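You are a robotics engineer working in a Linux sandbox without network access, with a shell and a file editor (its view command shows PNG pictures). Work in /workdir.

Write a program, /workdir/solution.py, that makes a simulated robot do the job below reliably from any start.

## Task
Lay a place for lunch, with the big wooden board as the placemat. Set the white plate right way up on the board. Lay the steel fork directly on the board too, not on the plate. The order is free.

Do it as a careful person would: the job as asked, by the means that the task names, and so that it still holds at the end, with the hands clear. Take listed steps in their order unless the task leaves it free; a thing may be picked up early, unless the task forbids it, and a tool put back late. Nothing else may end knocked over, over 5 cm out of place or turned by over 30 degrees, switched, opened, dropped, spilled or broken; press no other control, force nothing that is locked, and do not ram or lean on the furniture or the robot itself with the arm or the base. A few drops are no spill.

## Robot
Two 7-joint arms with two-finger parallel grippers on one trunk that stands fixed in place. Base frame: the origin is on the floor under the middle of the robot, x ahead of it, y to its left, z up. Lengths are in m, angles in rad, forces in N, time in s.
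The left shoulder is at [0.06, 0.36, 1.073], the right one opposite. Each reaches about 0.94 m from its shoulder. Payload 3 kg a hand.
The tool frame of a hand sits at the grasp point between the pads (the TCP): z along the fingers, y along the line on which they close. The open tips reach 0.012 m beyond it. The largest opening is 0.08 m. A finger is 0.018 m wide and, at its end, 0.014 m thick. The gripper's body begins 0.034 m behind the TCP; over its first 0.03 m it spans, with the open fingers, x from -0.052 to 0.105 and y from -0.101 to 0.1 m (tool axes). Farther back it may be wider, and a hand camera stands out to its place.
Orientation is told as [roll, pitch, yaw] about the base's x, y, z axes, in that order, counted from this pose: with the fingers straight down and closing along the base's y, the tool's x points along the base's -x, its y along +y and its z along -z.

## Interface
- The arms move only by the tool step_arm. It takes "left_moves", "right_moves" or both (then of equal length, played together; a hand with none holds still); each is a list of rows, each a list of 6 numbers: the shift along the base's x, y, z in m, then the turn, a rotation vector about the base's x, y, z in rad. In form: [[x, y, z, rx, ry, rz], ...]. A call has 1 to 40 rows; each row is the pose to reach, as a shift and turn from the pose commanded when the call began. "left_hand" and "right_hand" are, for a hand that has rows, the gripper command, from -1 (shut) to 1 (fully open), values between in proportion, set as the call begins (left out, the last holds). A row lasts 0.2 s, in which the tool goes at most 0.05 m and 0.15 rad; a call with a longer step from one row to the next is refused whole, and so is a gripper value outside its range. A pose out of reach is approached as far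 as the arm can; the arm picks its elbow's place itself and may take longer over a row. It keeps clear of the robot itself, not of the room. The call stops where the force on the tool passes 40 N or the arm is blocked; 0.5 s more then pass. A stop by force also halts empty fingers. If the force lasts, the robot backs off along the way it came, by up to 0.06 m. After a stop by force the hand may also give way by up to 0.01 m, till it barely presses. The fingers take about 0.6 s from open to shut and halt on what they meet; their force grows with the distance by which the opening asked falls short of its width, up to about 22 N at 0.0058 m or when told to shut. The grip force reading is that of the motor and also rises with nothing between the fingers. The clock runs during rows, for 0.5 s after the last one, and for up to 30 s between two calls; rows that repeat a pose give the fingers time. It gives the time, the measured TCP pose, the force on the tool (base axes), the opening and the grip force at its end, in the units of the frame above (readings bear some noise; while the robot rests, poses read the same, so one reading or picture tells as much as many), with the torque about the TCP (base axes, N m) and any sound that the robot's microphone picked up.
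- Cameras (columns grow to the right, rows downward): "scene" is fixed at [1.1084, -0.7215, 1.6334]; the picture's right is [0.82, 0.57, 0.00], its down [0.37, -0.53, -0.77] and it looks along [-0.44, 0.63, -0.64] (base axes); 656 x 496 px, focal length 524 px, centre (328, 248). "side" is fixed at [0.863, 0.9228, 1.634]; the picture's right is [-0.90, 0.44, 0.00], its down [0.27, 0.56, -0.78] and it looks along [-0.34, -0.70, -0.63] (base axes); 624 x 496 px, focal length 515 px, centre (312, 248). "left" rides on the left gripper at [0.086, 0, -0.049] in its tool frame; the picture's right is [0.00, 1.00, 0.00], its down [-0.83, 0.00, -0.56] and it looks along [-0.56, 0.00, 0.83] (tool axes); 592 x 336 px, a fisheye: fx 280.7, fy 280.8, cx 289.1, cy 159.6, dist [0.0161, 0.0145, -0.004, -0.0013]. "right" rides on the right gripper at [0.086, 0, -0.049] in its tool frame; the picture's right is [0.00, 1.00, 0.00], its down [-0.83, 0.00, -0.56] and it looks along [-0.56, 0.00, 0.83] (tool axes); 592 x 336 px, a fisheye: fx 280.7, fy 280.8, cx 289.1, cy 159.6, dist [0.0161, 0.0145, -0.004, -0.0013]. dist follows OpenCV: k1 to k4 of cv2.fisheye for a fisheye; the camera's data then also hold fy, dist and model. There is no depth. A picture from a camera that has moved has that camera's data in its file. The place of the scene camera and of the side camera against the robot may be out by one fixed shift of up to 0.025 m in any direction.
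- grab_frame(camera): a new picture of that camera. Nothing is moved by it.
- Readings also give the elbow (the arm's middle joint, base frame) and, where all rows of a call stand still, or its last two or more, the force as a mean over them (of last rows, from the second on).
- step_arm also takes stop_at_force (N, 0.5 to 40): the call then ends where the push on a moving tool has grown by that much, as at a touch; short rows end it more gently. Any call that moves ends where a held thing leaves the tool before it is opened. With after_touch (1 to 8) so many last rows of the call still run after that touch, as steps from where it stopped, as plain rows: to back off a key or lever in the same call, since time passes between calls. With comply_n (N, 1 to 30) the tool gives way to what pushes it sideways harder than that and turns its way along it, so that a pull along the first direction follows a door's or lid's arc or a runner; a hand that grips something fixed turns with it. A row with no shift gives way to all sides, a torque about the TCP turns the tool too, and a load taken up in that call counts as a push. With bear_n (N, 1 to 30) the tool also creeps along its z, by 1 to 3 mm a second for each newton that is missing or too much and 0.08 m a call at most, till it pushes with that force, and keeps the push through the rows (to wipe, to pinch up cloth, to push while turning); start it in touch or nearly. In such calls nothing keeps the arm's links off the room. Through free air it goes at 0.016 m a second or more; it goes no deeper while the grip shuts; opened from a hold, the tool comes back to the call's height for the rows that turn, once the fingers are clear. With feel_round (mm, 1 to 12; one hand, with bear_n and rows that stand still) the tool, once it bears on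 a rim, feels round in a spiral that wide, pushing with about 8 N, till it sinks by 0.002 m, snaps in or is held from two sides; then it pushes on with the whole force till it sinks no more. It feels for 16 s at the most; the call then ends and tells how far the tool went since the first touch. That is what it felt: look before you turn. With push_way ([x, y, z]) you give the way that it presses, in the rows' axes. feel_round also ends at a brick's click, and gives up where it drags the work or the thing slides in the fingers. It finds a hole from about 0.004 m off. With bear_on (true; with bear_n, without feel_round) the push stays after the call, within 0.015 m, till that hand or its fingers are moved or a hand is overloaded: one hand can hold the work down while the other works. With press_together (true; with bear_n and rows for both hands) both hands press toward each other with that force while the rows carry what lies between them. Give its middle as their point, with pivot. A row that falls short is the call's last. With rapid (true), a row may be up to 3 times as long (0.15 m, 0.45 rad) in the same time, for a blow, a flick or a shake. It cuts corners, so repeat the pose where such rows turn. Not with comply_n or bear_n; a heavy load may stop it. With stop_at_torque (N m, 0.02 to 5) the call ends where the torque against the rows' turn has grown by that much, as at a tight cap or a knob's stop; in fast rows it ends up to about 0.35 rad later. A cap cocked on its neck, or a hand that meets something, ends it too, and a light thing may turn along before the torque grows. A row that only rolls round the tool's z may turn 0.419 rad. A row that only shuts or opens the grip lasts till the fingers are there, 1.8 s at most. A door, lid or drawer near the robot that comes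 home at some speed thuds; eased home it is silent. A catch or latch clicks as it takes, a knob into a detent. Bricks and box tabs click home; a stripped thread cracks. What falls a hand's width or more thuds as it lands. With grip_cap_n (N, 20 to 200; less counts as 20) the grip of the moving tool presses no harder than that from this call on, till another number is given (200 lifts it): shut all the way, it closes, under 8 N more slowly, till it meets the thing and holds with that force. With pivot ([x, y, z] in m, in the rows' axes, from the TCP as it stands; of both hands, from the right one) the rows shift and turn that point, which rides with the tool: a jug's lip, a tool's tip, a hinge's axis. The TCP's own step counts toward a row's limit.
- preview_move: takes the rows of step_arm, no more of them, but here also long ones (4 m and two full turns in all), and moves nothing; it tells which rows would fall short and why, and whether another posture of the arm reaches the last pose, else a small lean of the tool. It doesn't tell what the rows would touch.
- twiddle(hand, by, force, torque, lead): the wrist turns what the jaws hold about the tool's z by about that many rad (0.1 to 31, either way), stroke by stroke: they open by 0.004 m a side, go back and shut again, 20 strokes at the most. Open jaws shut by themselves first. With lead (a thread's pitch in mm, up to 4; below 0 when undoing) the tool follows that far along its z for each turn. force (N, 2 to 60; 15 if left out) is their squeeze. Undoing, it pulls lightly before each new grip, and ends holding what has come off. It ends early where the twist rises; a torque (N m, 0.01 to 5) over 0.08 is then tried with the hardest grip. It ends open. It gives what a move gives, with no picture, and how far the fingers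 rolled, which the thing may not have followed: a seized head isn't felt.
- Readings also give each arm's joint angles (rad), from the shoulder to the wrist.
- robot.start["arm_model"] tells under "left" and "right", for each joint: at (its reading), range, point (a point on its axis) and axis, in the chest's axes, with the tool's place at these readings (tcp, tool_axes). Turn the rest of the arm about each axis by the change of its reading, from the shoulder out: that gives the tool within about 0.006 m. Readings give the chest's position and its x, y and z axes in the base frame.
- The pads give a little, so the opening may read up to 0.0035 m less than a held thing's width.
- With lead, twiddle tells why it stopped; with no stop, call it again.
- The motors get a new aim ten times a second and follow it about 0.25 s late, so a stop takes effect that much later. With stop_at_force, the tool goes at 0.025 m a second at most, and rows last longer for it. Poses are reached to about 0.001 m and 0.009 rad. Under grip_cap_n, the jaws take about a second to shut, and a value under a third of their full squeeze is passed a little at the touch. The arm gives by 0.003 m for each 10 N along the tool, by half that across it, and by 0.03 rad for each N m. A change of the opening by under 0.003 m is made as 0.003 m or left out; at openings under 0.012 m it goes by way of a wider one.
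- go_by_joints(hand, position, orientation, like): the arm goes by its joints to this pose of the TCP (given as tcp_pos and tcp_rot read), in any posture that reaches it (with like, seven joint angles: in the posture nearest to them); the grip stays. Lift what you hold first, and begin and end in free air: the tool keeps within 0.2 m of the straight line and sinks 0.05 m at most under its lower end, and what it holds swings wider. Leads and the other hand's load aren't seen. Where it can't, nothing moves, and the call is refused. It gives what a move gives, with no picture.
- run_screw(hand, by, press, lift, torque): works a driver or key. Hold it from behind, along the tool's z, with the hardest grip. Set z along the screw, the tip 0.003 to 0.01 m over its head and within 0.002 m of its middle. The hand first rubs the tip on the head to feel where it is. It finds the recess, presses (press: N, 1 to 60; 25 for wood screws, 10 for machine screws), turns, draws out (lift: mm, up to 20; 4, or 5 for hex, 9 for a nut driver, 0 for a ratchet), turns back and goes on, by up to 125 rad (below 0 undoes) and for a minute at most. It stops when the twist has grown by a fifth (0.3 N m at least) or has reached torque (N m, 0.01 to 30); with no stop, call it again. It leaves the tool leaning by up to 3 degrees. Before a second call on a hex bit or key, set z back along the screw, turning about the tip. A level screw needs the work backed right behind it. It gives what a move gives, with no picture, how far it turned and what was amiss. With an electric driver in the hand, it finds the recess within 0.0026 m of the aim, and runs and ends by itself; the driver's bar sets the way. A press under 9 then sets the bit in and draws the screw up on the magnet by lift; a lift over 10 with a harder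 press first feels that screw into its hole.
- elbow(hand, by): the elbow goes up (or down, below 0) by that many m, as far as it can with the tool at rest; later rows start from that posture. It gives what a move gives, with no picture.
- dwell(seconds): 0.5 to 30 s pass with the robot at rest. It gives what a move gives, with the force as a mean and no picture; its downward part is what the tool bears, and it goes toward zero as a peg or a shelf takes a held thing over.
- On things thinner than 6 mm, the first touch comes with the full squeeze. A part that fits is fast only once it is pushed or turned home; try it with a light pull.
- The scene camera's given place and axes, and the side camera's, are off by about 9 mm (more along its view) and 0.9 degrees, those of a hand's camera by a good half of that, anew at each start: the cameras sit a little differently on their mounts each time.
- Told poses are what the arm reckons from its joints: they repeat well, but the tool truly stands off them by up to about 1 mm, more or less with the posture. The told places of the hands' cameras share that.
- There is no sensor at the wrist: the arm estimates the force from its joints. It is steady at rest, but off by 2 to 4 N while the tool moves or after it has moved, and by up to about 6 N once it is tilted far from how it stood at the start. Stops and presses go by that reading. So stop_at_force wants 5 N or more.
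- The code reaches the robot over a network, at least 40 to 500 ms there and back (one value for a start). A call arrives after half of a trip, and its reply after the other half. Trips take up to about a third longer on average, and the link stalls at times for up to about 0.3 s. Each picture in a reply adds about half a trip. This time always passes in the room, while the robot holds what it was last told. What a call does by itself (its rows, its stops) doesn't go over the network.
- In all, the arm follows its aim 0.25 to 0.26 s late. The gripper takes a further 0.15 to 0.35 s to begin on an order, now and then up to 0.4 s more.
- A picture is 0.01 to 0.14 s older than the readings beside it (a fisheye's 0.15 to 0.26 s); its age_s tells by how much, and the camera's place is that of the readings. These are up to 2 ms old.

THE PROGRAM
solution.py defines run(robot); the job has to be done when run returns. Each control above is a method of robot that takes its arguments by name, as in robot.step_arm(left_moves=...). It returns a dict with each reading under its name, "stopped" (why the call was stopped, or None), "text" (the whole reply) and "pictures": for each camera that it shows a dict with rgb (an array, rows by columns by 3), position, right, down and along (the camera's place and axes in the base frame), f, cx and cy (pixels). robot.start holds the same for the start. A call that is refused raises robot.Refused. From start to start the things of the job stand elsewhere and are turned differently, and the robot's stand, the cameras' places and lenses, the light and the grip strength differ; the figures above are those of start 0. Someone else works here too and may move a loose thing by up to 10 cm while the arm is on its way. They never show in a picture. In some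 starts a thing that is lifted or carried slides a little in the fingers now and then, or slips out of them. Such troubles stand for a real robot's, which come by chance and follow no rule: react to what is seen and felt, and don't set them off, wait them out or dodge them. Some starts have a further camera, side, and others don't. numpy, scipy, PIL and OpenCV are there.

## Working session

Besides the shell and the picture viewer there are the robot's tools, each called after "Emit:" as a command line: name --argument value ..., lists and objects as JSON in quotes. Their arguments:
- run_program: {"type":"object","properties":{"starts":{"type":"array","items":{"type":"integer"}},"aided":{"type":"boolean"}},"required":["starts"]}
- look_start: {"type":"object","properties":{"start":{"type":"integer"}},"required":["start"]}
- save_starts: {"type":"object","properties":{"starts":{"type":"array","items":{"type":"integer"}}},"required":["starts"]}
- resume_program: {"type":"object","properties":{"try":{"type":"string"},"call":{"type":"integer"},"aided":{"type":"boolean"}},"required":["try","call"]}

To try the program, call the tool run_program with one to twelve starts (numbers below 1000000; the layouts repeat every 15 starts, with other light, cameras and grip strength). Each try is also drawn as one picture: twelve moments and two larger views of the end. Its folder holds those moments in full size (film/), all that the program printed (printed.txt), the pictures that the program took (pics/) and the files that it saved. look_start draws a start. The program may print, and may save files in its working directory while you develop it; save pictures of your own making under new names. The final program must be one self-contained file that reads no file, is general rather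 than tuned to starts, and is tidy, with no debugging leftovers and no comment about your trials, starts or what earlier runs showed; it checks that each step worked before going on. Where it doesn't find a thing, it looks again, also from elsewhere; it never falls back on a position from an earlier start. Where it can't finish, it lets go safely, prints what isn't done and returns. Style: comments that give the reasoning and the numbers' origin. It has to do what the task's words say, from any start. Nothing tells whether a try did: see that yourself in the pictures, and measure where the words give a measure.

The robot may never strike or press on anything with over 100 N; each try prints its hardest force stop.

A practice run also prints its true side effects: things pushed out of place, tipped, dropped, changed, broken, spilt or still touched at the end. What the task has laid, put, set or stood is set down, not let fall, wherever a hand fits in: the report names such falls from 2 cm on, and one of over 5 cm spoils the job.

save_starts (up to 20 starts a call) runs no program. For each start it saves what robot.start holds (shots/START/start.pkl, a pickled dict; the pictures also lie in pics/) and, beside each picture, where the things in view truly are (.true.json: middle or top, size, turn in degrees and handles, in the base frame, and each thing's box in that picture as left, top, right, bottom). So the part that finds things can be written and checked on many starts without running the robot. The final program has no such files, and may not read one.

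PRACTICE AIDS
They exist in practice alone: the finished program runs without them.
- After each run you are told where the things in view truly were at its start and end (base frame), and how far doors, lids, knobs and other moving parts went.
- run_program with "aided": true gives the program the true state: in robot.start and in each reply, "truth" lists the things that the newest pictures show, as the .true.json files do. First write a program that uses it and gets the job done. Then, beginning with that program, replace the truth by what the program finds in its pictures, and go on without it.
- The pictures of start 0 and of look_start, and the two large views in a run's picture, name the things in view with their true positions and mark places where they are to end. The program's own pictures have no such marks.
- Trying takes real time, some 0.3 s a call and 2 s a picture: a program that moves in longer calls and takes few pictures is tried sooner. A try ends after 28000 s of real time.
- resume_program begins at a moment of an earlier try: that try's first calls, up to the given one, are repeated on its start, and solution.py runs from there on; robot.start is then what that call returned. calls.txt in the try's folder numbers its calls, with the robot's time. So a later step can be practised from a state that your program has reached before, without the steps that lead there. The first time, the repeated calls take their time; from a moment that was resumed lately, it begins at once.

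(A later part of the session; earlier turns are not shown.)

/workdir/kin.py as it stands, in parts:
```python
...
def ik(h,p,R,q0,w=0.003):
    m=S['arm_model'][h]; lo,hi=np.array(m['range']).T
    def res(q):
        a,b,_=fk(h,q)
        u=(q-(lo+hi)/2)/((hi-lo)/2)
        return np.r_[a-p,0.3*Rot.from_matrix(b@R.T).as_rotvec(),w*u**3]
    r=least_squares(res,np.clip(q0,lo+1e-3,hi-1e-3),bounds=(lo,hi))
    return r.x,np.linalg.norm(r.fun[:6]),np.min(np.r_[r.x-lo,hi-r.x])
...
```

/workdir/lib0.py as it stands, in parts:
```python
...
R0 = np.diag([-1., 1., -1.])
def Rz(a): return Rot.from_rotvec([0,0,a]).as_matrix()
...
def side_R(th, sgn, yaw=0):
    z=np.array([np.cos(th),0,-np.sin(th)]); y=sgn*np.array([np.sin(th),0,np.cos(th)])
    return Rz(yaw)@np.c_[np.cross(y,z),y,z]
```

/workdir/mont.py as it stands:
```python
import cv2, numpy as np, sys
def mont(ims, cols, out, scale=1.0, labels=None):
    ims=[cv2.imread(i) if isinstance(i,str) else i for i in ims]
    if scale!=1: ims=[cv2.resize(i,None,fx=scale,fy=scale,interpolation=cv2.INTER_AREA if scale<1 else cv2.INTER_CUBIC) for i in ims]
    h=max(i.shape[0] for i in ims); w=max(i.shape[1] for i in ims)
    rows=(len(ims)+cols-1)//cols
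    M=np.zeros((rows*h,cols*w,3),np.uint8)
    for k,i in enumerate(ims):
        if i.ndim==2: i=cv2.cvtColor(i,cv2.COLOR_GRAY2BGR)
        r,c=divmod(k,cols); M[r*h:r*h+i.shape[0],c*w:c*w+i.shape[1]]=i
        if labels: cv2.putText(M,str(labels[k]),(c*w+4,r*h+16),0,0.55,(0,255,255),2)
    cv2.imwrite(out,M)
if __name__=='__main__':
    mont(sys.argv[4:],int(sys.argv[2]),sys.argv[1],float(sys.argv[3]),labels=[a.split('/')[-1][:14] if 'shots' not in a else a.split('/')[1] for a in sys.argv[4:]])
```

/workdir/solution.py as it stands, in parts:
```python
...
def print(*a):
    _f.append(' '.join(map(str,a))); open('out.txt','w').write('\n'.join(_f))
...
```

```bash
cd /workdir; cat > data.py <<'E'
import pickle,glob,numpy as np
from lib0 import *
def logs(pat='runs/00[45]_*'):
    for d in sorted(glob.glob(pat)):
        yield d.split('/')[1], pickle.load(open(d+'/log.pkl','rb'))
def T(e,name):
    for t in e['truth'] or []:
        if t['name']==name: return t
def pose(e,h):
    s=e['state']; return np.array(s[h+'_tcp_pos']), Rot.from_euler('xyz', s[h+'_tcp_rot']).as_matrix() @ R0
E
python3 - <<'E'
from data import *
np.set_printoptions(precision=1)
for n,L in logs():
    o=''
    for e in L:
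        for tags,h,name in ((('p_lift','p_low'),'left','side plate'),(('f_lift','f_above'),'right','fork')):
          if e['tag'] in tags and T(e,name) and e['state'][h+'_grip_width']>0.002:
            p,R=pose(e,h); o+=f" {1000*R.T@(T(e,name)['centre']-p)} {T(e,name)['tilt']}"
    print(n[-3:],o)
E
python3 - <<'E'
from kin import *
np.set_printoptions(precision=2)
for yaw in (0,0.2,0.4):
  for P in ([0.72,0.3],[0.72,0.4],[0.82,0.3],[0.82,0.4],[0.72,0.5],[0.92,0.45],[0.66,0.25]):
    R=side_R(np.radians(28),1,yaw); G=np.r_[P,0.99]-0.1*Rz(yaw)[:,0]+0.011*R[:,2]
    q=np.array([-0.5,0.3,0.5,2.2,-2.2,0.5,0.6]); o=''
    for p in (G-0.05*R[:,2]+[0,0,0.1],G):
        q,e,mg=ik('left',p,R,q); o+=f'{q} m{mg:.2f} '
    print(yaw,P,o)
E
```

```text
100  [-0.6 32.2 84.8] 4 [-0.5 32.3 84.4] 4 [-27.2  -1.    3.4] 0 [-27.7  -0.2   3.3] 0
101  [-0.1 31.3 84.7] 4 [ 0.3 31.4 84.6] 4 [-27.3  -0.5   4.2] 0 [-26.9  -0.6   4.2] 0
102  [ 0.2 32.2 84.6] 4 [ 0.7 32.4 84.3] 5
103  [-0.6 31.5 83.4] 5 [ 0.1 31.4 83.7] 5 [-27.4   0.    3.3] 0 [-26.9   0.1   3.5] 0
104  [-0.6 32.4 83.7] 5 [-0.2 31.8 85. ] 5 [-26.5   0.    5.1] 0 [-27.5  -0.8   5.1] 0
105  [ 0.6 31.1 83.8] 5 [ 1.4 31.2 84.6] 5
106  [-27.3  -0.    3.1] 0 [-26.    0.4   5.5] 3
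107  [-0.2 31.2 83.9] 5 [-0.7 31.6 83.7] 5 [-26.6   0.8   4. ] 0 [-25.9   0.4   6.9] 3 [-26.4   0.5   5.9] 3
108  [ 0.2 32.  84.5] 5 [ 0.4 31.4 84.1] 5 [-27.5   0.2   3.2] 0 [-28.1  -0.7   5. ] 2
109  [ 0.9 32.5 84.7] 4 [ 0.7 32.6 84.3] 5 [-26.8   0.2   3.7] 0 [-26.8  -0.4   3.7] 0
110  [-26.7  -0.6   3.2] 0 [-25.8   0.8   2.8] 0
111  [ 0.2 27.  86.2] 7 [ 0.9 24.7 86.1] 9 [-27.1   0.1   4. ] 0 [-27.    0.2   4.6] 0
112  [-27.6  -0.3   3.9] 0 [-26.7   1.1   3.9] 0
113  [ 1.  31.3 84.5] 4 [ 0.9 31.9 84.2] 5 [28.2 -1.1  3.4] 0 [28.2  0.5  3.5] 0
114  [ 0.4 32.1 84.7] 4 [ 0.1 32.2 84.2] 5 [-27.7  -0.6   3.8] 0 [-27.7  -0.1   4.1] 0
115  [ 0.6 32.5 84.6] 4 [ 0.3 31.6 84.4] 4 [-26.5   0.3   3.1] 0 [-27.3  -0.7   3.5] 0
116  [ 0.2 31.9 84.3] 4 [ 0.2 31.8 83.8] 4 [-27.9   0.1   4.7] 0 [-27.9  -0.2   4.1] 0
117  [ 0.3 32.1 84.6] 4 [ 0.1 31.9 84.4] 4 [27.1  0.   4.3] 0 [26.3 -0.1  5. ] 0
0 [0.72, 0.3] [ 1.17 -0.62 -1.09  2.5  -2.14  0.46  0.19] m0.53 [ 1.7  -0.83 -1.63  2.43 -2.54  0.7   0.33] m0.32 
0 [0.72, 0.4] [ 1.11 -0.84 -1.26  2.5  -2.16  0.4  -0.09] m0.54 [ 1.48 -1.05 -1.65  2.41 -2.59  0.58  0.06] m0.28 
0 [0.82, 0.3] [-1.47  0.58  1.61  2.19 -2.12  0.44  0.13] m0.74 [-1.1   0.81  1.24  2.08 -2.48  0.57  0.31] m0.38 
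0 [0.82, 0.4] [-1.62  0.78  1.6   2.18 -2.14  0.39 -0.12] m0.72 [-1.33  1.    1.31  2.06 -2.52  0.49  0.06] m0.34 
0 [0.72, 0.5] [ 1.05 -0.95 -1.41  2.42 -2.06  0.29 -0.42] m0.62 [ 1.34 -1.19 -1.71  2.3  -2.52  0.42 -0.23] m0.34 
0 [0.92, 0.45] [-1.24  0.77  1.22  1.8  -1.94  0.23 -0.32] m0.80 [-1.04  1.04  1.07  1.6  -2.32  0.26 -0.11] m0.54 
0 [0.66, 0.25] [ 0.75 -0.53 -0.57  2.64 -2.04  0.38  0.36] m0.39 [ 1.61 -0.56 -1.43  2.59 -2.48  0.7   0.61] m0.38 
0.2 [0.72, 0.3] [ 0.65 -0.31 -0.49  2.48 -1.92  0.43  0.44] m0.56 [-1.21  0.31  1.37  2.39 -2.33  0.65  0.75] m0.53 
0.2 [0.72, 0.4] [ 0.96 -0.54 -1.    2.51 -2.1   0.46  0.27] m0.53 [ 1.57 -0.74 -1.63  2.44 -2.5   0.72  0.42] m0.36 
0.2 [0.82, 0.3] [-0.64  0.03  0.74  2.15 -1.89  0.29  0.46] m0.86 [-0.67  0.45  0.83  2.05 -2.28  0.57  0.63] m0.58 
0.2 [0.82, 0.4] [-1.59  0.43  1.6   2.19 -2.08  0.43  0.25] m0.78 [-1.13  0.67  1.16  2.08 -2.44  0.58  0.44] m0.43 
0.2 [0.72, 0.5] [ 1.01 -0.78 -1.25  2.47 -2.17  0.45 -0.01] m0.57 [ 1.39 -0.98 -1.67  2.38 -2.57  0.62  0.14] m0.29 
0.2 [0.92, 0.45] [-1.02  0.51  0.99  1.81 -1.97  0.3   0.08] m0.88 [-0.82  0.79  0.82  1.64 -2.32  0.37  0.3 ] m0.54 
0.2 [0.66, 0.25] [ 0.14 -0.43  0.14  2.62 -1.71  0.39  0.45] m0.42 [ 0.93 -0.07 -0.63  2.52 -2.2   0.58  0.93] m0.52 
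0.4 [0.72, 0.3] [-0.31 -0.27  0.55  2.43 -1.55  0.46  0.43] m0.60 [ 0.42  0.1  -0.19  2.33 -1.99  0.6   0.85] m0.70 
0.4 [0.72, 0.4] [ 0.23 -0.28 -0.2   2.47 -1.84  0.43  0.46] m0.57 [-1.09  0.16  1.12  2.37 -2.26  0.59  0.85] m0.60 
0.4 [0.82, 0.3] [ 0.71  0.06 -0.5   2.12 -1.6   0.52  0.37] m0.91 [ 0.53  0.37 -0.38  1.99 -1.88  0.44  0.76] m0.98 
0.4 [0.82, 0.4] [-0.44  0.02  0.45  2.15 -1.78  0.37  0.42] m0.88 [-0.49  0.36  0.53  2.04 -2.17  0.55  0.7 ] m0.69 
0.4 [0.72, 0.5] [ 0.8  -0.44 -0.96  2.46 -2.06  0.47  0.33] m0.58 [-1.6   0.54  1.43  2.38 -2.45  0.67  0.58] m0.41 
0.4 [0.92, 0.45] [-0.3   0.31  0.24  1.8  -1.71  0.33  0.23] m0.90 [-0.18  0.6   0.1   1.61 -2.02  0.33  0.57] m0.84 
0.4 [0.66, 0.25] [ 0.05 -0.37  0.39  2.55 -1.42  0.61  0.41] m0.49 [-0.08 -0.01  0.48  2.48 -1.86  0.72  0.83] m0.56 
```

```bash
cd /workdir; grep -B1 "see p_lift" runs/005_start111/out.txt | cut -c1-160; grep -h -B1 "see p_lift" runs/005_start*/out.txt | grep -o "w 0.004[0-9] [0-9.]*" | tr '\n' ';'; cat > see1.py <<'E'
import itertools

import cv2
import numpy as np
from scipy.optimize import least_squares
from scipy.spatial.transform import Rotation

UP = np.array([0.0, 0.0, 1.0])


def turn(vector):
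    return Rotation.from_rotvec(vector).as_matrix()


def unit(v):
    return v / np.linalg.norm(v, axis=-1, keepdims=True)


def heading(angle):
    return np.array([np.cos(angle), np.sin(angle), 0.0])


def wrap(angle):
    return (angle + np.pi) % (2 * np.pi) - np.pi


def blur(image, sigma):
    return cv2.GaussianBlur(image, (0, 0), sigma)


class View:
    """A picture with its camera. `mount` is that camera's error on its mount (shift and turn in
    its own axes), shared by all its pictures, so that a better estimate improves them all."""

    def __init__(self, name, picture, mount, opening=None):
        self.name, self.mount = name, mount
        self.rgb = np.asarray(picture["rgb"], np.float32)[..., :3]
        self.told_place = np.array(picture["position"], float)
        axes = np.column_stack([picture[k] for k in ("right", "down", "along")])
        self.told_axes = Rotation.from_matrix(axes).as_matrix()
        self.focal = np.array([picture["f"], picture.get("fy", picture["f"])])
        self.centre = np.array([picture["cx"], picture["cy"]])
        self.dist = picture["dist"] if picture.get("model") == "fisheye" else None
        self.clear = np.ones(self.rgb.shape[:2], np.uint8)
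        if opening is not None:
            self._mask_hand(opening)

    def _mask_hand(self, opening):
        """Blank the lens's black corners and the fingers, with room for the mount's error."""
        self.clear[cv2.dilate((self.rgb.max(2) < 4).astype(np.uint8), np.ones((9, 9))) > 0] = 0
        outline = [(-0.004, 0.017), (0.019, 0.017), (0.021, -0.004), (0.034, -0.018),
                   (0.034, -0.045), (0.004, -0.045), (-0.004, -0.012)]
        for side in (-1, 1):
            finger = [(x, side * (opening / 2 + y), z) for x in (-0.014, 0.014) for y, z in outline]
            pixels = self._pixels((np.array(finger) - CAMERA_PLACE) @ CAMERA_AXES)
            cv2.fillConvexPoly(self.clear, cv2.convexHull(pixels.astype(np.int32)), 0)

    def _bend(self, angle):
        k, a2 = self.dist, angle * angle
        return angle * (1 + a2 * (k[0] + a2 * (k[1] + a2 * (k[2] + a2 * k[3]))))

    def _pixels(self, local):
        if self.dist is None:
            return self.centre + self.focal * local[..., :2] / np.maximum(local[..., 2:], 1e-3)
        off = np.hypot(local[..., :1], local[..., 1:2]) + 1e-12
        angle = np.minimum(np.arctan2(off, local[..., 2:]), 1.5)
        return self.centre + self.focal * local[..., :2] * (self._bend(angle) / off)

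    @property
    def place(self):
        return self.told_place + self.told_axes @ self.mount[:3]

    @property
    def axes(self):
        return self.told_axes @ turn(self.mount[3:])

    def project(self, points):
        return self._pixels((points - self.place) @ self.axes)

    def cast(self, pixels, z):
        """Where the rays through these pixels meet the level plane at height z."""
        flat = (pixels - self.centre) / self.focal
        if self.dist is not None:
            bent = np.linalg.norm(flat, axis=-1, keepdims=True) + 1e-12
            angle = bent
            for _ in range(5):
                angle = angle + bent - self._bend(angle)
            flat = flat * np.tan(angle) / bent
        rays = np.concatenate([flat, np.ones_like(flat[..., :1])], -1) @ self.axes.T
        place = self.place
        return place + rays * (z - place[2]) / rays[..., 2:]

    def sample(self, points):
        """The colours seen at a 2-D array of points, and which of them are in the picture."""
        return self.at_pixels(self.project(points))

    def at_pixels(self, pixels):
        pixels = pixels.astype(np.float32)
        colours = cv2.remap(self.rgb, pixels, None, cv2.INTER_LINEAR, None, cv2.BORDER_REPLICATE)
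        return colours, cv2.remap(self.clear, pixels, None, cv2.INTER_NEAREST) > 0


CAMERA_PLACE = np.array([0.086, 0.0, -0.049])
CAMERA_AXES = np.array([[0.0, -0.83, -0.56], [1.0, 0.0, 0.0], [0.0, -0.56, 0.83]])


def grid(middle, half_x, half_y, step, yaw=0.0):
    """A level lattice of points round `middle`: rows run along `yaw`, columns across it."""
    along, across = (np.arange(-round(h / step), round(h / step) + 1) * step for h in (half_x, half_y))
    return (np.asarray(middle) + along[:, None, None] * heading(yaw)
            + across[None, :, None] * heading(yaw + np.pi / 2))


def saturation(rgb):
    return (rgb.max(-1) - rgb.min(-1)) / (rgb.max(-1) + 10)


def match_speckles(a, b, z, reach):
    """Pixel pairs of two views that show the same spot of the speckled counter at height z."""
    step, half = 0.0012, 14
    points = grid(np.r_[(a.place[:2] + b.place[:2]) / 2 + [0.08, 0], z], 0.3, 0.36, step)
    maps, usable = [], True
    for view in (a, b):
        rgb, seen = view.sample(points)
        grey = rgb.mean(2)
        maps.append(blur(grey, 1.0) - blur(grey, 4.0))
        # Flat rays smear the speckles; wood and the dark floor are not the counter.
        steep = unit(view.place - points)[..., 2] > 0.45
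        usable = usable & seen & steep & (saturation(rgb) < 0.3) & (grey > 50)
    usable = cv2.erode(usable.astype(np.uint8), np.ones((2 * half + 1,) * 2))
    wide = half + round(reach / step)
    in_a, in_b = [], []
    for i, j in itertools.product(*(range(wide, n - wide, 16) for n in usable.shape)):
        if not usable[i, j]:
            continue
        patch = maps[0][i - half:i + half + 1, j - half:j + half + 1]
        fit = cv2.matchTemplate(maps[1][i - wide:i + wide + 1, j - wide:j + wide + 1], patch,
                                cv2.TM_CCOEFF_NORMED)
        r, c = np.unravel_index(fit.argmax(), fit.shape)
        if fit[r, c] < 0.6 or min(r, c) < 1 or max(r, c) > len(fit) - 2:
            continue
        lines = np.array([fit[r - 1:r + 2, c], fit[r, c - 1:c + 2]])
        bend = 2 * lines[:, 1] - lines[:, 0] - lines[:, 2]
        if bend.min() < 0.03:  # an edge, which slides along itself
            continue
        shift = np.array([r, c]) + (lines[:, 2] - lines[:, 0]) / (2 * bend) - (wide - half)
        in_a.append(points[i, j])
        in_b.append(points[i, j] + np.r_[shift * step, 0])
    if len(in_a) < 8:
        return None
    return a, b, a.project(np.array(in_a)), b.project(np.array(in_b))


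def fit_mount(matches, mount, z, z_spread):
    """Set `mount` so that matched pixels meet on one level plane; return its height and the
    number of matches that agree."""
    spread = np.r_[[0.004] * 3, [0.007] * 3, z_spread]

    def misses(x):
        mount[:] = x[:6]
        return np.concatenate([(a.cast(pa, z + x[6]) - b.cast(pb, z + x[6]))[:, :2]
                               for a, b, pa, pb in matches])

    x = np.r_[mount, 0.0]
    for tolerance in (0.006, 0.003, 0.0015, 0.001, 0.001):
        weight = 1 / (1 + (misses(x) ** 2).sum(1, keepdims=True) / tolerance ** 2)
        x = least_squares(lambda x: np.r_[(misses(x) * weight).ravel() / 0.003, x / spread], x,
                          x_scale=spread).x
    return z + x[6], int((np.linalg.norm(misses(x), axis=1) < 0.0015).sum())
E
cat >> data.py <<'E'
def views(L,M,tags,mounts):
    return [M.View(e['cam'],e['pic'],mounts[e['cam']],e['state'].get(e['cam']+'_grip_width')) for t in tags for e in [x for x in L if x['tag']==t][:1]]
E
python3 - <<'E'
from data import *
import see1 as M, itertools, time
np.set_printoptions(precision=1)
out={}
for n,L in logs():
    o=n[-3:]; out[n]=mounts={k:np.zeros(6) for k in('left','right','scene','side')}
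    for h,tags in(('left',('board','p_over','p_top','p_side1')),('right',('f_first','f_over','f_top'))):
        t0=time.time()
        V=views(L,M,tags,mounts); z=0.91
        for reach in(0.025,0.006):
            m=[x for a,b in itertools.combinations(V,2) for x in [M.match_speckles(a,b,z,reach)] if x]
            if not m: break
            z,k=M.fit_mount(m,mounts[h],z,0.01 if h=='left' else 0.0005)
        o+=f' | {mounts[h]*1000} z={z:.4f} {k}/{sum(len(x[2]) for x in m)} {time.time()-t0:.1f}s'
    print(o)
pickle.dump(out,open('tmp/mounts.pkl','wb'))
E
```

```text
t=20.1 left [0.681, 0.3323, 1.0458] [1.08, -0.003, -1.372] F [0.1, 0.8, -5.2] T [-0.22, 0.06, 0.01] w 0.0046 20.4 stop  
  see p_lift [('side plate', [0.768, 0.35, 1.029], -180.0, 7)]
w 0.0041 38.1;w 0.0041 27.1;w 0.0046 20.4;w 0.0042 31.1;100 | [-6.1 -6.4 -3.6  2.5  2.6 -1.6] z=0.9090 372/382 1.9s | [-0.1 -0.2 -1.8 -9.4  5.8 -0.3] z=0.9100 155/159 0.3s
101 | [  0.5  -2.5  -5.6 -10.7   2.5  -1.4] z=0.9093 380/384 1.9s | [-2.8  4.1 -1.   5.5 -3.6 -1.6] z=0.9099 191/199 0.4s
102 | [  2.6   1.2   7.   -7.4 -14.4   3.8] z=0.9089 304/322 2.0s | [ 3.7 -1.7  1.2 -0.1  0.3 -2.8] z=0.9101 115/118 0.3s
103 | [-5.  -1.  -3.3 -4.8 -2.3 -3.3] z=0.9093 333/347 2.0s | [-1.5 -0.5 -1.8 -2.6 -3.   0.1] z=0.9100 117/117 0.3s
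104 | [-3.6  1.5  6.3 -7.2 -4.2 -4.5] z=0.9091 178/198 2.0s | [ -1.7  -1.   -9.    2.1 -11.1  -7.3] z=0.9098 117/117 0.3s
105 | [ 4.2  7.4 -4.9  4.1 -1.1  2.6] z=0.9101 347/354 2.0s | [-1.1 -0.  -0.2  3.8  0.8  1.9] z=0.9100 127/133 0.3s
106 | [ 2.4  2.   2.3 -4.3 -1.9  1.1] z=0.9103 274/277 2.0s | [ 1.  -0.2 -3.5 -3.8  6.9  8.2] z=0.9101 547/557 1.0s
107 | [ 3.   1.4  3.2  6.  -0.7  3.6] z=0.9099 190/228 2.0s | [  1.   -3.    4.2 -11.8   4.9  -3.2] z=0.9103 473/501 1.0s
108 | [-4.1 -2.3  4.4 -1.8 -1.6 -1.2] z=0.9096 235/264 2.0s | [ 4.6 -2.2 -4.3  7.1  5.2 -9.8] z=0.9100 452/480 1.0s
109 | [-2.   3.9 -1.   0.4  6.5 -4. ] z=0.9094 328/343 2.0s | [  2.6  -4.  -13.1  -9.3   7.5 -13.1] z=0.9101 463/546 1.0s
110 | [-3.3  2.6  1.7  4.  -2.1 -3.3] z=0.9094 296/309 1.9s | [ 0.4 -0.3 -8.4 10.2 -1.9 -3.2] z=0.9097 492/499 1.0s
111 | [-1.1  1.4  0.  -3.8 -5.3 -0.7] z=0.9092 301/330 2.0s | [-4.1  2.   0.4  6.  -0.3  3.1] z=0.9098 577/644 1.1s
112 | [-1.3  4.8  7.5 -4.5  7.7 -1.7] z=0.9095 294/297 2.0s | [ 9.  -7.   5.4  4.4  1.3  2.9] z=0.9104 467/479 1.0s
113 | [ -2.8   2.9   2.1 -10.5  -3.   -0.3] z=0.9102 259/275 2.0s | [ 1.6 -4.6  2.7 10.5  1.2 -2.1] z=0.9102 391/395 1.0s
114 | [ 0.3  1.2 -4.2  1.2  3.4 -9.9] z=0.9089 228/232 2.0s | [-0.5  0.2 -0.1 -0.   5.9  3.8] z=0.9100 510/518 1.0s
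115 | [-2.8 -7.2 -5.6  4.7  6.2  3.6] z=0.9097 252/253 2.0s | [ 0.4  2.7 -0.6 -5.2 -0.9  0.1] z=0.9100 10/29 0.9s
116 | [  2.1   0.1 -10.7  -5.1 -14.5  -3.5] z=0.9102 306/309 2.0s | [-2.1 -1.5  4.3 -4.4  1.  -3. ] z=0.9102 518/539 1.1s
117 | [ 2.   3.1  6.7 -8.9 10.6 -3.2] z=0.9100 250/283 2.1s | [ 0.1  4.1  7.5 -1.5  2.3 -2.6] z=0.9103 484/504 1.1s
```

```bash
cd /workdir; python3 - <<'E'
from data import *
import see1 as M, cv2
from mont import mont
mounts=pickle.load(open('tmp/mounts.pkl','rb'))
ims=[];lab=[]
for n,L in logs():
    for e in L:
        if (n[-3:],e['tag']) in (('111','f_top'),('116','f_top'),('113','f_over'),('117','f_top'),('117','f_low'),('107','f_first'),('109','f_top'),('115','f_first')) and f"{n[-3:]} {e['tag']}" not in lab:
            f=T(e,'fork'); v=M.View('right',e['pic'],mounts[n]['right'],e['state']['right_grip_width'])
            yaw=np.radians(f['yaw']); c=np.r_[f['centre'][:2],0.917]
            im,ok=v.sample(M.grid(c,0.115,0.02,0.00015,yaw)); im=np.ascontiguousarray((im*(0.5+0.5*ok[...,None])).astype(np.uint8).transpose(1,0,2)[...,::-1])
            for k in range(-110,111,10): cv2.line(im,(int((k+115)/0.15),0),(int((k+115)/0.15),25 if k%50==0 else 10),(0,0,255))
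            ims.append(im[30:-30] if 0 else im); lab.append(f"{n[-3:]} {e['tag']}"); print(lab[-1],M.turn([0,0,-yaw])@(v.place-c))
mont(ims,1,'tmp/a.png',0.8,lab)
E
```

```text
107 f_first [-0.2067 -0.1708  0.3396]
109 f_top [-0.1237  0.0023  0.1708]
111 f_top [-0.111  -0.004   0.1632]
113 f_over [ 0.2062 -0.0678  0.2573]
115 f_first [-0.182   0.0229  0.3462]
116 f_top [-0.1129 -0.0012  0.1574]
117 f_top [0.0516 0.0005 0.1582]
117 f_low [-0.0172  0.0114  0.0879]
```

View /workdir/tmp/a.png

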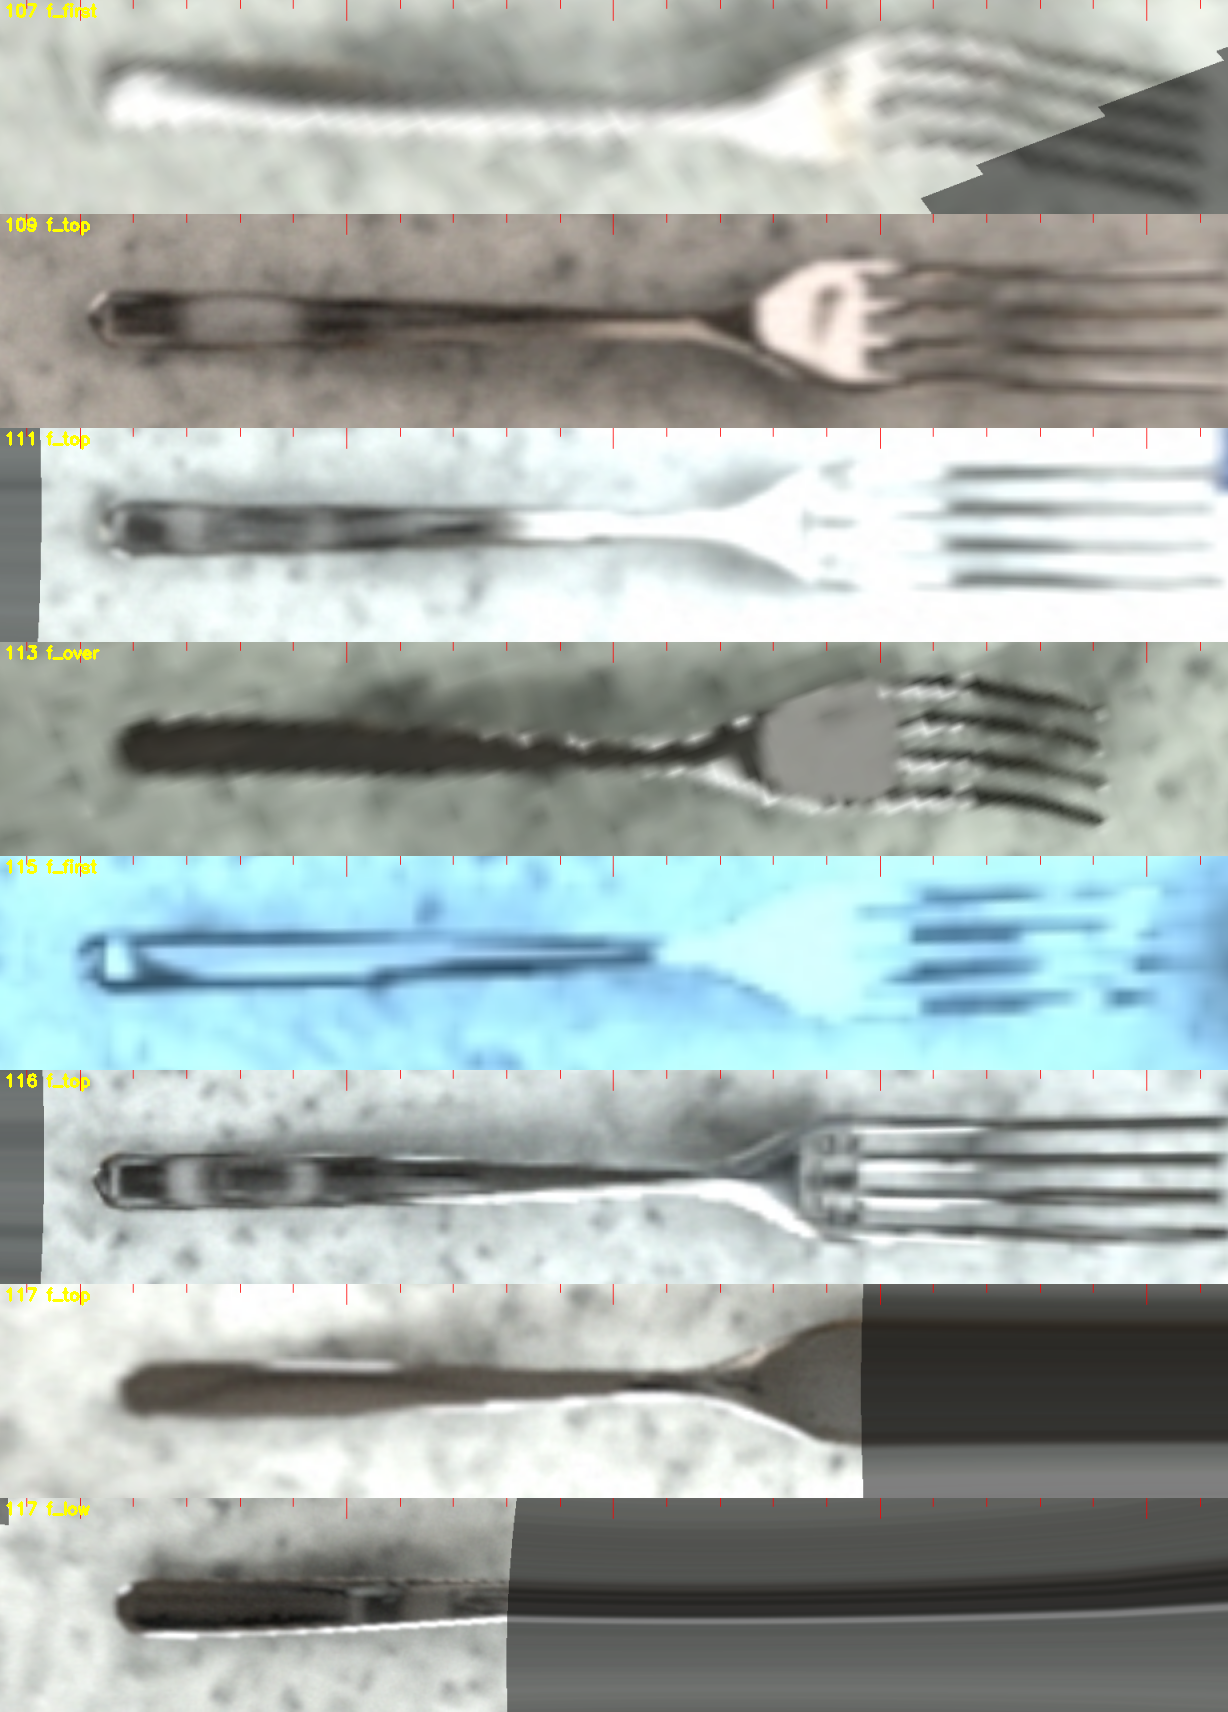

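```bash
cd /workdir; python3 - <<'E'
s=open('see1.py').read()
s=s.replace('''            self._mask_hand(opening)

''','''            self._mask_hand(opening)
        self._balance()

    def _balance(self):
        """Take the colour cast out: the palest unclipped pixels are counter, plate and robot."""
        pixels = self.rgb[self.clear > 0][::7]
        pixels = pixels[pixels.max(1) < np.percentile(pixels.max(1), 99.5) - 6]
        if len(pixels) > 100:
            white = np.median(pixels[pixels.min(1) >= np.percentile(pixels.min(1), 85)], 0) + 1
            self.rgb = self.rgb * (white.mean() / white).astype(np.float32)

''',1)
open('see1.py','w').write(s)
E
cat > see2.py <<'E'
from see1 import *

BOARD_LENGTH, BOARD_DEPTH, BOARD_THICK = 0.455, 0.282, 0.018
PLATE_RADIUS, PLATE_HEIGHT = 0.0995, 0.020


def fit_outline(views, outline, channel, x, spread, reaches):
    """Move the parameters x till `outline(x, view)`, a dense chain of points, lies on the edges
    that `channel` of the pictures shows. Returns x and the share of the chain that found one."""
    start, x, share = np.array(x, float), np.array(x, float), 0.0
    for reach in reaches:
        offsets = np.arange(-reach - 1, reach + 1.1, 0.5)
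        found = []
        for view in views:
            chain = view.project(outline(x, view))
            normals = unit(np.gradient(chain, axis=0)[:, ::-1] * [1, -1] + 1e-9)
            rgb, seen = view.at_pixels(chain[:, None] + offsets[:, None] * normals[:, None])
            # Averaging along the chain keeps the outline and wipes out the counter's speckles.
            strips = cv2.GaussianBlur(channel(rgb), (0, 0), 1.0, sigmaY=3.0)
            slope = np.abs(strips[:, 4:] - strips[:, :-4])
            edge = chain + offsets[2:-2][slope.argmax(1), None] * normals
            seen = seen.all(1) & (slope.max(1) > 0.015)
            found.append((view, edge[seen], normals[seen], seen))

        def misses(x):
            return np.concatenate([((view.project(outline(x, view)[seen]) - edge) * normals).sum(1)
                                   for view, edge, normals, seen in found])

        if len(misses(x)) < 40:
            return x, 0.0
        for tolerance in (reach, reach / 2, reach / 4):
            weight = 1 / (1 + (misses(x) / max(tolerance, 0.8)) ** 2)
            x = least_squares(lambda x: np.r_[misses(x) * weight / 3, (x - start) / spread], x,
                              x_scale=spread).x
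        share = float(np.mean(np.abs(misses(x)) < 1.3))
    return x, share


def orange(rgb):
    """About 0 on the counter, 0.15 on the cupboard fronts and 0.25 on the board."""
    return np.clip((rgb[..., 0] - rgb[..., 1]) / (rgb[..., 0] + rgb[..., 1] + 15), 0, 0.22)


def lightness(rgb):
    return np.log(rgb.mean(-1) + 25)


class Board:
    """The middle of the board's top, and the heading of its depth, away from the robot."""

    def __init__(self, middle, yaw):
        self.middle, self.yaw = np.array(middle, float), wrap(2 * yaw) / 2
        self.back, self.left = heading(self.yaw), heading(self.yaw + np.pi / 2)

    def local(self, points):
        return (points - self.middle) @ np.column_stack([self.back, self.left])

    def inset(self, points):
        """How far inside the board's edge the points lie; negative outside."""
        return (np.array([BOARD_DEPTH, BOARD_LENGTH]) / 2 - np.abs(self.local(points))).min(-1)

    def silhouette(self, view):
        """The edges as this camera sees them: of a side that faces it, the lower one."""
        chains = []
        for k in range(4):
            out, along = heading(self.yaw + k * np.pi / 2), heading(self.yaw + (k + 1) * np.pi / 2)
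            away, length = (BOARD_DEPTH, BOARD_LENGTH)[::1 if k % 2 == 0 else -1]
            middle = self.middle + out * away / 2
            middle = middle - UP * BOARD_THICK * ((view.told_place - middle) @ out > 0)
            chains.append(middle + np.outer(np.linspace(-0.48, 0.48, 70) * length, along))
        return np.concatenate(chains)


def find_board(views, counter_z):
    """The board-sized rectangle that is orange inside and not outside, fitted to its edges."""
    step, top = 0.006, counter_z + BOARD_THICK
    points = grid([0.8, 0.0, top], 0.55, 0.85, step)
    total, count = 0.0, 0.0
    for view in views:
        rgb, seen = view.sample(points)
        seen &= unit(view.place - points)[..., 2] > 0.4
        total, count = total + seen * (orange(rgb) / 0.11 - 1), count + seen
    wood = (total / np.maximum(count, 1)).astype(np.float32)
    best = (-1.0, None)
    for yaw in np.radians(np.arange(-90, 90, 3)):
        inset = Board([0, 0, 0], yaw).inset(grid([0, 0, 0], 0.3, 0.3, step))
        inside, outside = (inset > 0) & (inset < 0.04), (inset < 0) & (inset > -0.03)
        kernel = (inside / inside.sum() - outside / outside.sum()) / 2
        score = cv2.filter2D(wood, -1, kernel, borderType=cv2.BORDER_CONSTANT)
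        at = np.unravel_index(score.argmax(), score.shape)
        if score[at] > best[0]:
            best = (score[at], np.r_[points[at][:2], yaw])
    x, share = fit_outline(views, lambda x, view: Board([x[0], x[1], top], x[2]).silhouette(view),
                           orange, best[1], [0.02, 0.02, 0.05], (12, 6, 3))
    board = Board([x[0], x[1], top], x[2]); board.q = (best[0], share)
    return board


class Plate:
    """The middle of the rim's circle, and the plate's upward normal."""

    def __init__(self, middle, lean=(0.0, 0.0)):
        self.middle, self.lean = np.array(middle, float), np.array(lean, float)
        self.axes = turn(np.r_[lean, 0.0])

    def rim(self, radius=PLATE_RADIUS):
        angles = np.linspace(0, 2 * np.pi, 200, endpoint=False)
        return self.middle + radius * np.column_stack([np.cos(angles), np.sin(angles)]) @ self.axes[:, :2].T


def spot_plate(view, counter_z):
    """The best plate-sized ring round a smooth, pale disc in one view, at any likely height."""
    step, z = 0.002, counter_z + 0.05
    points = grid(np.r_[view.place[:2] + 0.15 * view.axes[:2, 2], z], 0.36, 0.45, step)
    rgb, seen = view.sample(points)
    seen &= unit(view.place - points)[..., 2] > 0.4
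    light = lightness(rgb)
    gy, gx = np.gradient(blur(light, 0.8))
    # Edge directions as doubled angles, so that both polarities count and speckles cancel.
    doubled = [blur(part, 1.3) * seen for part in (gx * gx - gy * gy, 2 * gx * gy)]
    strength = blur(gx * gx + gy * gy, 1.3) + 0.006 ** 2
    rough = np.abs(blur(light, 1.0) - blur(light, 2.5))
    pale = (saturation(rgb) < 0.22) & (rgb.mean(2) > 0.45 * np.percentile(rgb.mean(2)[seen], 80))
    plain = np.where(seen, pale * np.exp(-(rough / 0.008) ** 2), 0.3).astype(np.float32)
    best = (-1.0, None)
    for height in counter_z + np.arange(0.015, 0.125, 0.004):
        # A ring at another height shows in this plane as a ring of another size.
        scale = (view.place[2] - z) / (view.place[2] - height)
        radius = PLATE_RADIUS * scale / step
        r, c = np.mgrid[-int(radius) - 3:int(radius) + 4, -int(radius) - 3:int(radius) + 4]
        ring = np.maximum(1 - np.abs(np.hypot(r, c) - radius) / 1.5, 0)
        disc = np.hypot(r, c) < 0.92 * radius
        angle = 2 * np.arctan2(r, c)
        edges = sum(cv2.filter2D(part / strength, -1, ring * f(angle) / ring.sum())
                    for part, f in zip(doubled, (np.cos, np.sin)))
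        score = edges * cv2.filter2D(plain, -1, disc / disc.sum())
        at = np.unravel_index(score.argmax(), score.shape)
        if score[at] > best[0]:
            best = (float(score[at]), Plate(view.place + (points[at] - view.place) / scale))
    return best


def fit_plate(views, plate, reaches=(8, 4, 2.5)):
    x, share = fit_outline(views, lambda x, view: Plate(x[:3], x[3:5]).rim(x[5]), lightness,
                           np.r_[plate.middle, plate.lean, PLATE_RADIUS],
                           [0.02, 0.02, 0.02, 0.06, 0.06, 0.0005], reaches)
    p = Plate(x[:3], x[3:5]); p.r = x[5]
    return p, share
E
cat > t1.py <<'E'
from data import *
import see2 as M, itertools, time, sys
np.set_printoptions(precision=1)
out={}
for n,L in logs():
    o=n[-3:]; out[n]=mounts={k:np.zeros(6) for k in('left','right','scene','side')}
    for h,tags in(('left',('board','p_over','p_top','p_side1')),('right',('f_first','f_over','f_top'))):
        V=views(L,M,tags,mounts); z=0.91
        for reach in(0.025,0.006):
            m=[x for a,b in itertools.combinations(V,2) for x in [M.match_speckles(a,b,z,reach)] if x]
            z,k=M.fit_mount(m,mounts[h],z,0.01 if h=='left' else 0.0005)
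        o+=f' {k}'
    B=np.array(T(L[1],'large chopping board')['centre']); P=np.array(T(views and [e for e in L if e['tag']=='p_top'][0],'side plate')['centre'])+[0,0,0.01]
    for tags in(('board',),('f_over','board2')):
        b=M.find_board(views(L,M,tags,mounts),0.91); o+=f' |B {(b.middle-B)[:2]*1000} {np.degrees(b.yaw):.1f} {b.q[0]:.2f} {b.q[1]:.2f}'
    for t in('board','p_over','p_top'):
        s,p=M.spot_plate(views(L,M,[t],mounts)[0],0.91); o+=f' |{s:.2f} {np.linalg.norm(p.middle-P)*1000:.0f}'
    o+=' neg %.2f'%M.spot_plate(views(L,M,['f_first' if n>'005' else 'f_top'],mounts)[0],0.91)[0]
    p,sh=M.fit_plate(views(L,M,['p_over','p_top','p_side1'],mounts),p); o+=f' |P {(p.middle-P)*1000} {np.degrees(p.lean)} {p.r*1000:.1f} {sh:.2f}'
    print(o)
pickle.dump(out,open('tmp/mounts.pkl','wb'))
E
time python3 t1.py
```

```text
100 372 155 |B [ 0.7 -2.5] 0.0 0.43 0.55 |B [-11.2   3.9] 0.7 0.52 0.63 |0.29 100 |0.79 15 |0.65 10 neg 0.08 |P [ 0.3 -1.1 -0.8] [-0.5 -0.2] 99.6 0.96
101 381 190 |B [ 0.2 -2.3] 0.2 0.45 0.83 |B [-0.9 -1.2] 0.4 0.49 0.94 |0.33 102 |0.80 10 |0.71 4 neg 0.08 |P [ 0.7 -0.2  0.4] [-0.4 -0.2] 99.8 1.00
102 304 116 |B [-8.2  1. ] -2.3 0.50 0.48 |B [-1.1  2.7] 0.2 0.51 0.80 |0.36 104 |0.76 15 |0.62 9 neg 0.07 |P [ 1.8 -0.8 -1.2] [-0.  -0.3] 99.5 0.96
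103 342 117 |B [-10.5   0.1] -2.8 0.45 0.46 |B [-3.8 -0.6] 0.5 0.50 0.83 |0.25 100 |0.73 15 |0.64 9 neg 0.08 |P [-0.2  0.2 -0.4] [-0.2 -0.2] 99.5 0.96
104 181 117 |B [-1.9 -1.5] 0.1 0.47 0.64 |B [-1.5  0.1] -0.2 0.42 0.72 |0.18 95 |0.63 14 |0.62 14 neg 0.08 |P [-1.2 -0.1 -0.8] [-0.1  0. ] 99.6 0.92
105 349 127 |B [-3.4 -0.1] -0.9 0.46 0.75 |B [-2.7  0.8] 0.4 0.45 0.72 |0.25 22 |0.73 4 |0.60 4 neg 0.08 |P [0.1 0.1 0.8] [-0.6 -0.3] 99.6 1.00
106 274 552 |B [-0.1 -1.4] 0.1 0.55 0.95 |B [-0.2 -0.2] -0.1 0.51 0.95 |0.63 11 |0.73 16 |0.71 12 neg 0.10 |P [ 0.9 -2.2  1.1] [-0.1 -0.3] 99.0 0.94
107 190 472 |B [-0.8 -2.6] 0.2 0.53 0.93 |B [-1.4 -0.3] -0.1 0.49 0.80 |0.61 18 |0.68 10 |0.72 7 neg 0.09 |P [ 1.  -2.7  0.7] [-0.  -0.2] 99.4 0.94
108 234 455 |B [ 0.4 -3.1] 0.4 0.54 1.00 |B [-1.7 -0.9] -0.1 0.49 0.56 |0.64 11 |0.72 14 |0.71 12 neg 0.11 |P [ 0.5 -2.1 -0.6] [-0.5 -0.2] 99.4 0.97
109 328 465 |B [-3.4 -0.6] 0.0 0.55 0.91 |B [-3.   0.9] -0.1 0.50 0.80 |0.67 13 |0.75 9 |0.72 4 neg 0.12 |P [-0.3  0.8 -0.2] [-0.5 -0.1] 99.6 0.96
110 296 492 |B [-2.7 -1.1] -0.2 0.52 0.83 |B [-2.7 -0.2] -0.1 0.53 0.87 |0.74 12 |0.76 9 |0.77 5 neg 0.11 |P [ 0.2 -0.  -0.1] [-0.6 -0.4] 99.6 0.94
111 301 577 |B [-1.3 -0.8] 0.2 0.53 1.00 |B [-2.1  1.3] 0.3 0.51 0.72 |0.61 13 |0.71 8 |0.70 4 neg 0.14 |P [ 0.1  0.7 -0.5] [-0.4  0. ] 99.6 0.96
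112 301 467 |B [-1.7 -0.2] -0.0 0.51 0.95 |B [-2.3  1.6] -0.2 0.52 0.78 |0.72 14 |0.77 9 |0.78 5 neg 0.10 |P [ 0.7 -0.2  0.3] [-0.1 -0.3] 99.3 0.93
113 261 391 |B [-0.5 -0.2] 0.0 0.46 0.81 |B [-1.3  1.8] -0.1 0.48 0.72 |0.56 14 |0.66 10 |0.63 5 neg 0.10 |P [ 0.9 -0.3  0.8] [ 0.  -0.3] 99.2 0.98
114 228 511 |B [0.1 0. ] 0.0 0.33 0.67 |B [-1.   0.9] -0.4 0.37 0.77 |0.58 8 |0.68 4 |0.58 3 neg 0.10 |P [-0.5  2.   0.5] [-0.6 -0.2] 99.7 0.98
115 255 531 |B [-1.5 -1.1] 0.2 0.49 0.91 |B [-2.   0.2] 0.0 0.48 0.79 |0.63 19 |0.70 14 |0.66 6 neg 0.16 |P [-0.5 -0.6  0.5] [-0.1 -0.2] 99.2 0.94
116 306 518 |B [-0.2 -1. ] 0.2 0.53 0.87 |B [-0.9  1.5] -0.3 0.50 0.76 |0.65 20 |0.72 10 |0.73 11 neg 0.09 |P [ 1.1 -0.7  0.9] [ 0.1 -0.3] 99.1 0.96
117 253 484 |B [-3.  -2.5] -0.1 0.49 0.82 |B [-2.2  1.1] -0.1 0.47 0.72 |0.60 13 |0.66 9 |0.68 6 neg 0.13 |P [ 0.7 -2.1  0.6] [-0.2 -0.2] 99.4 0.95
real	1m36.432s
user	1m33.531s
sys	0m4.272s
```

```bash
cd /workdir; cat > t2.py <<'E'
from data import *
import see2 as M, cv2
from mont import mont
mm=pickle.load(open('tmp/mounts.pkl','rb')); ims=[]
for n,L in logs():
    for k,t in(('102','board'),('108','board2'),('108','f_over'),('114','board')):
        if n[-3:]!=k: continue
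        v=views(L,M,[t],mm[n])[0]; B=np.array(T(L[1],'large chopping board')['centre'])
        im=np.clip(v.rgb,0,255).astype(np.uint8)[...,::-1].copy()
        o=(v.rgb[...,0]-v.rgb[...,1])/(v.rgb[...,0]+v.rgb[...,1]+15)
        o2=(v.rgb[...,0]-v.rgb[...,2])/(v.rgb[...,0]+v.rgb[...,2]+15)
        o=cv2.applyColorMap(np.clip(o*700,0,255).astype(np.uint8),cv2.COLORMAP_TURBO)
        o2=cv2.applyColorMap(np.clip(o2*350,0,255).astype(np.uint8),cv2.COLORMAP_TURBO)
        for p in v.project(M.Board([B[0],B[1],0.928],0).silhouette(v))[::3]:
            for i in(im,o): cv2.circle(i,(int(round(p[0])),int(round(p[1]))),1,(255,255,255),-1)
        ims+=[im,o,o2]
mont(ims,3,'tmp/a.png')
E
python3 t2.py
```

```text
(no output)
```

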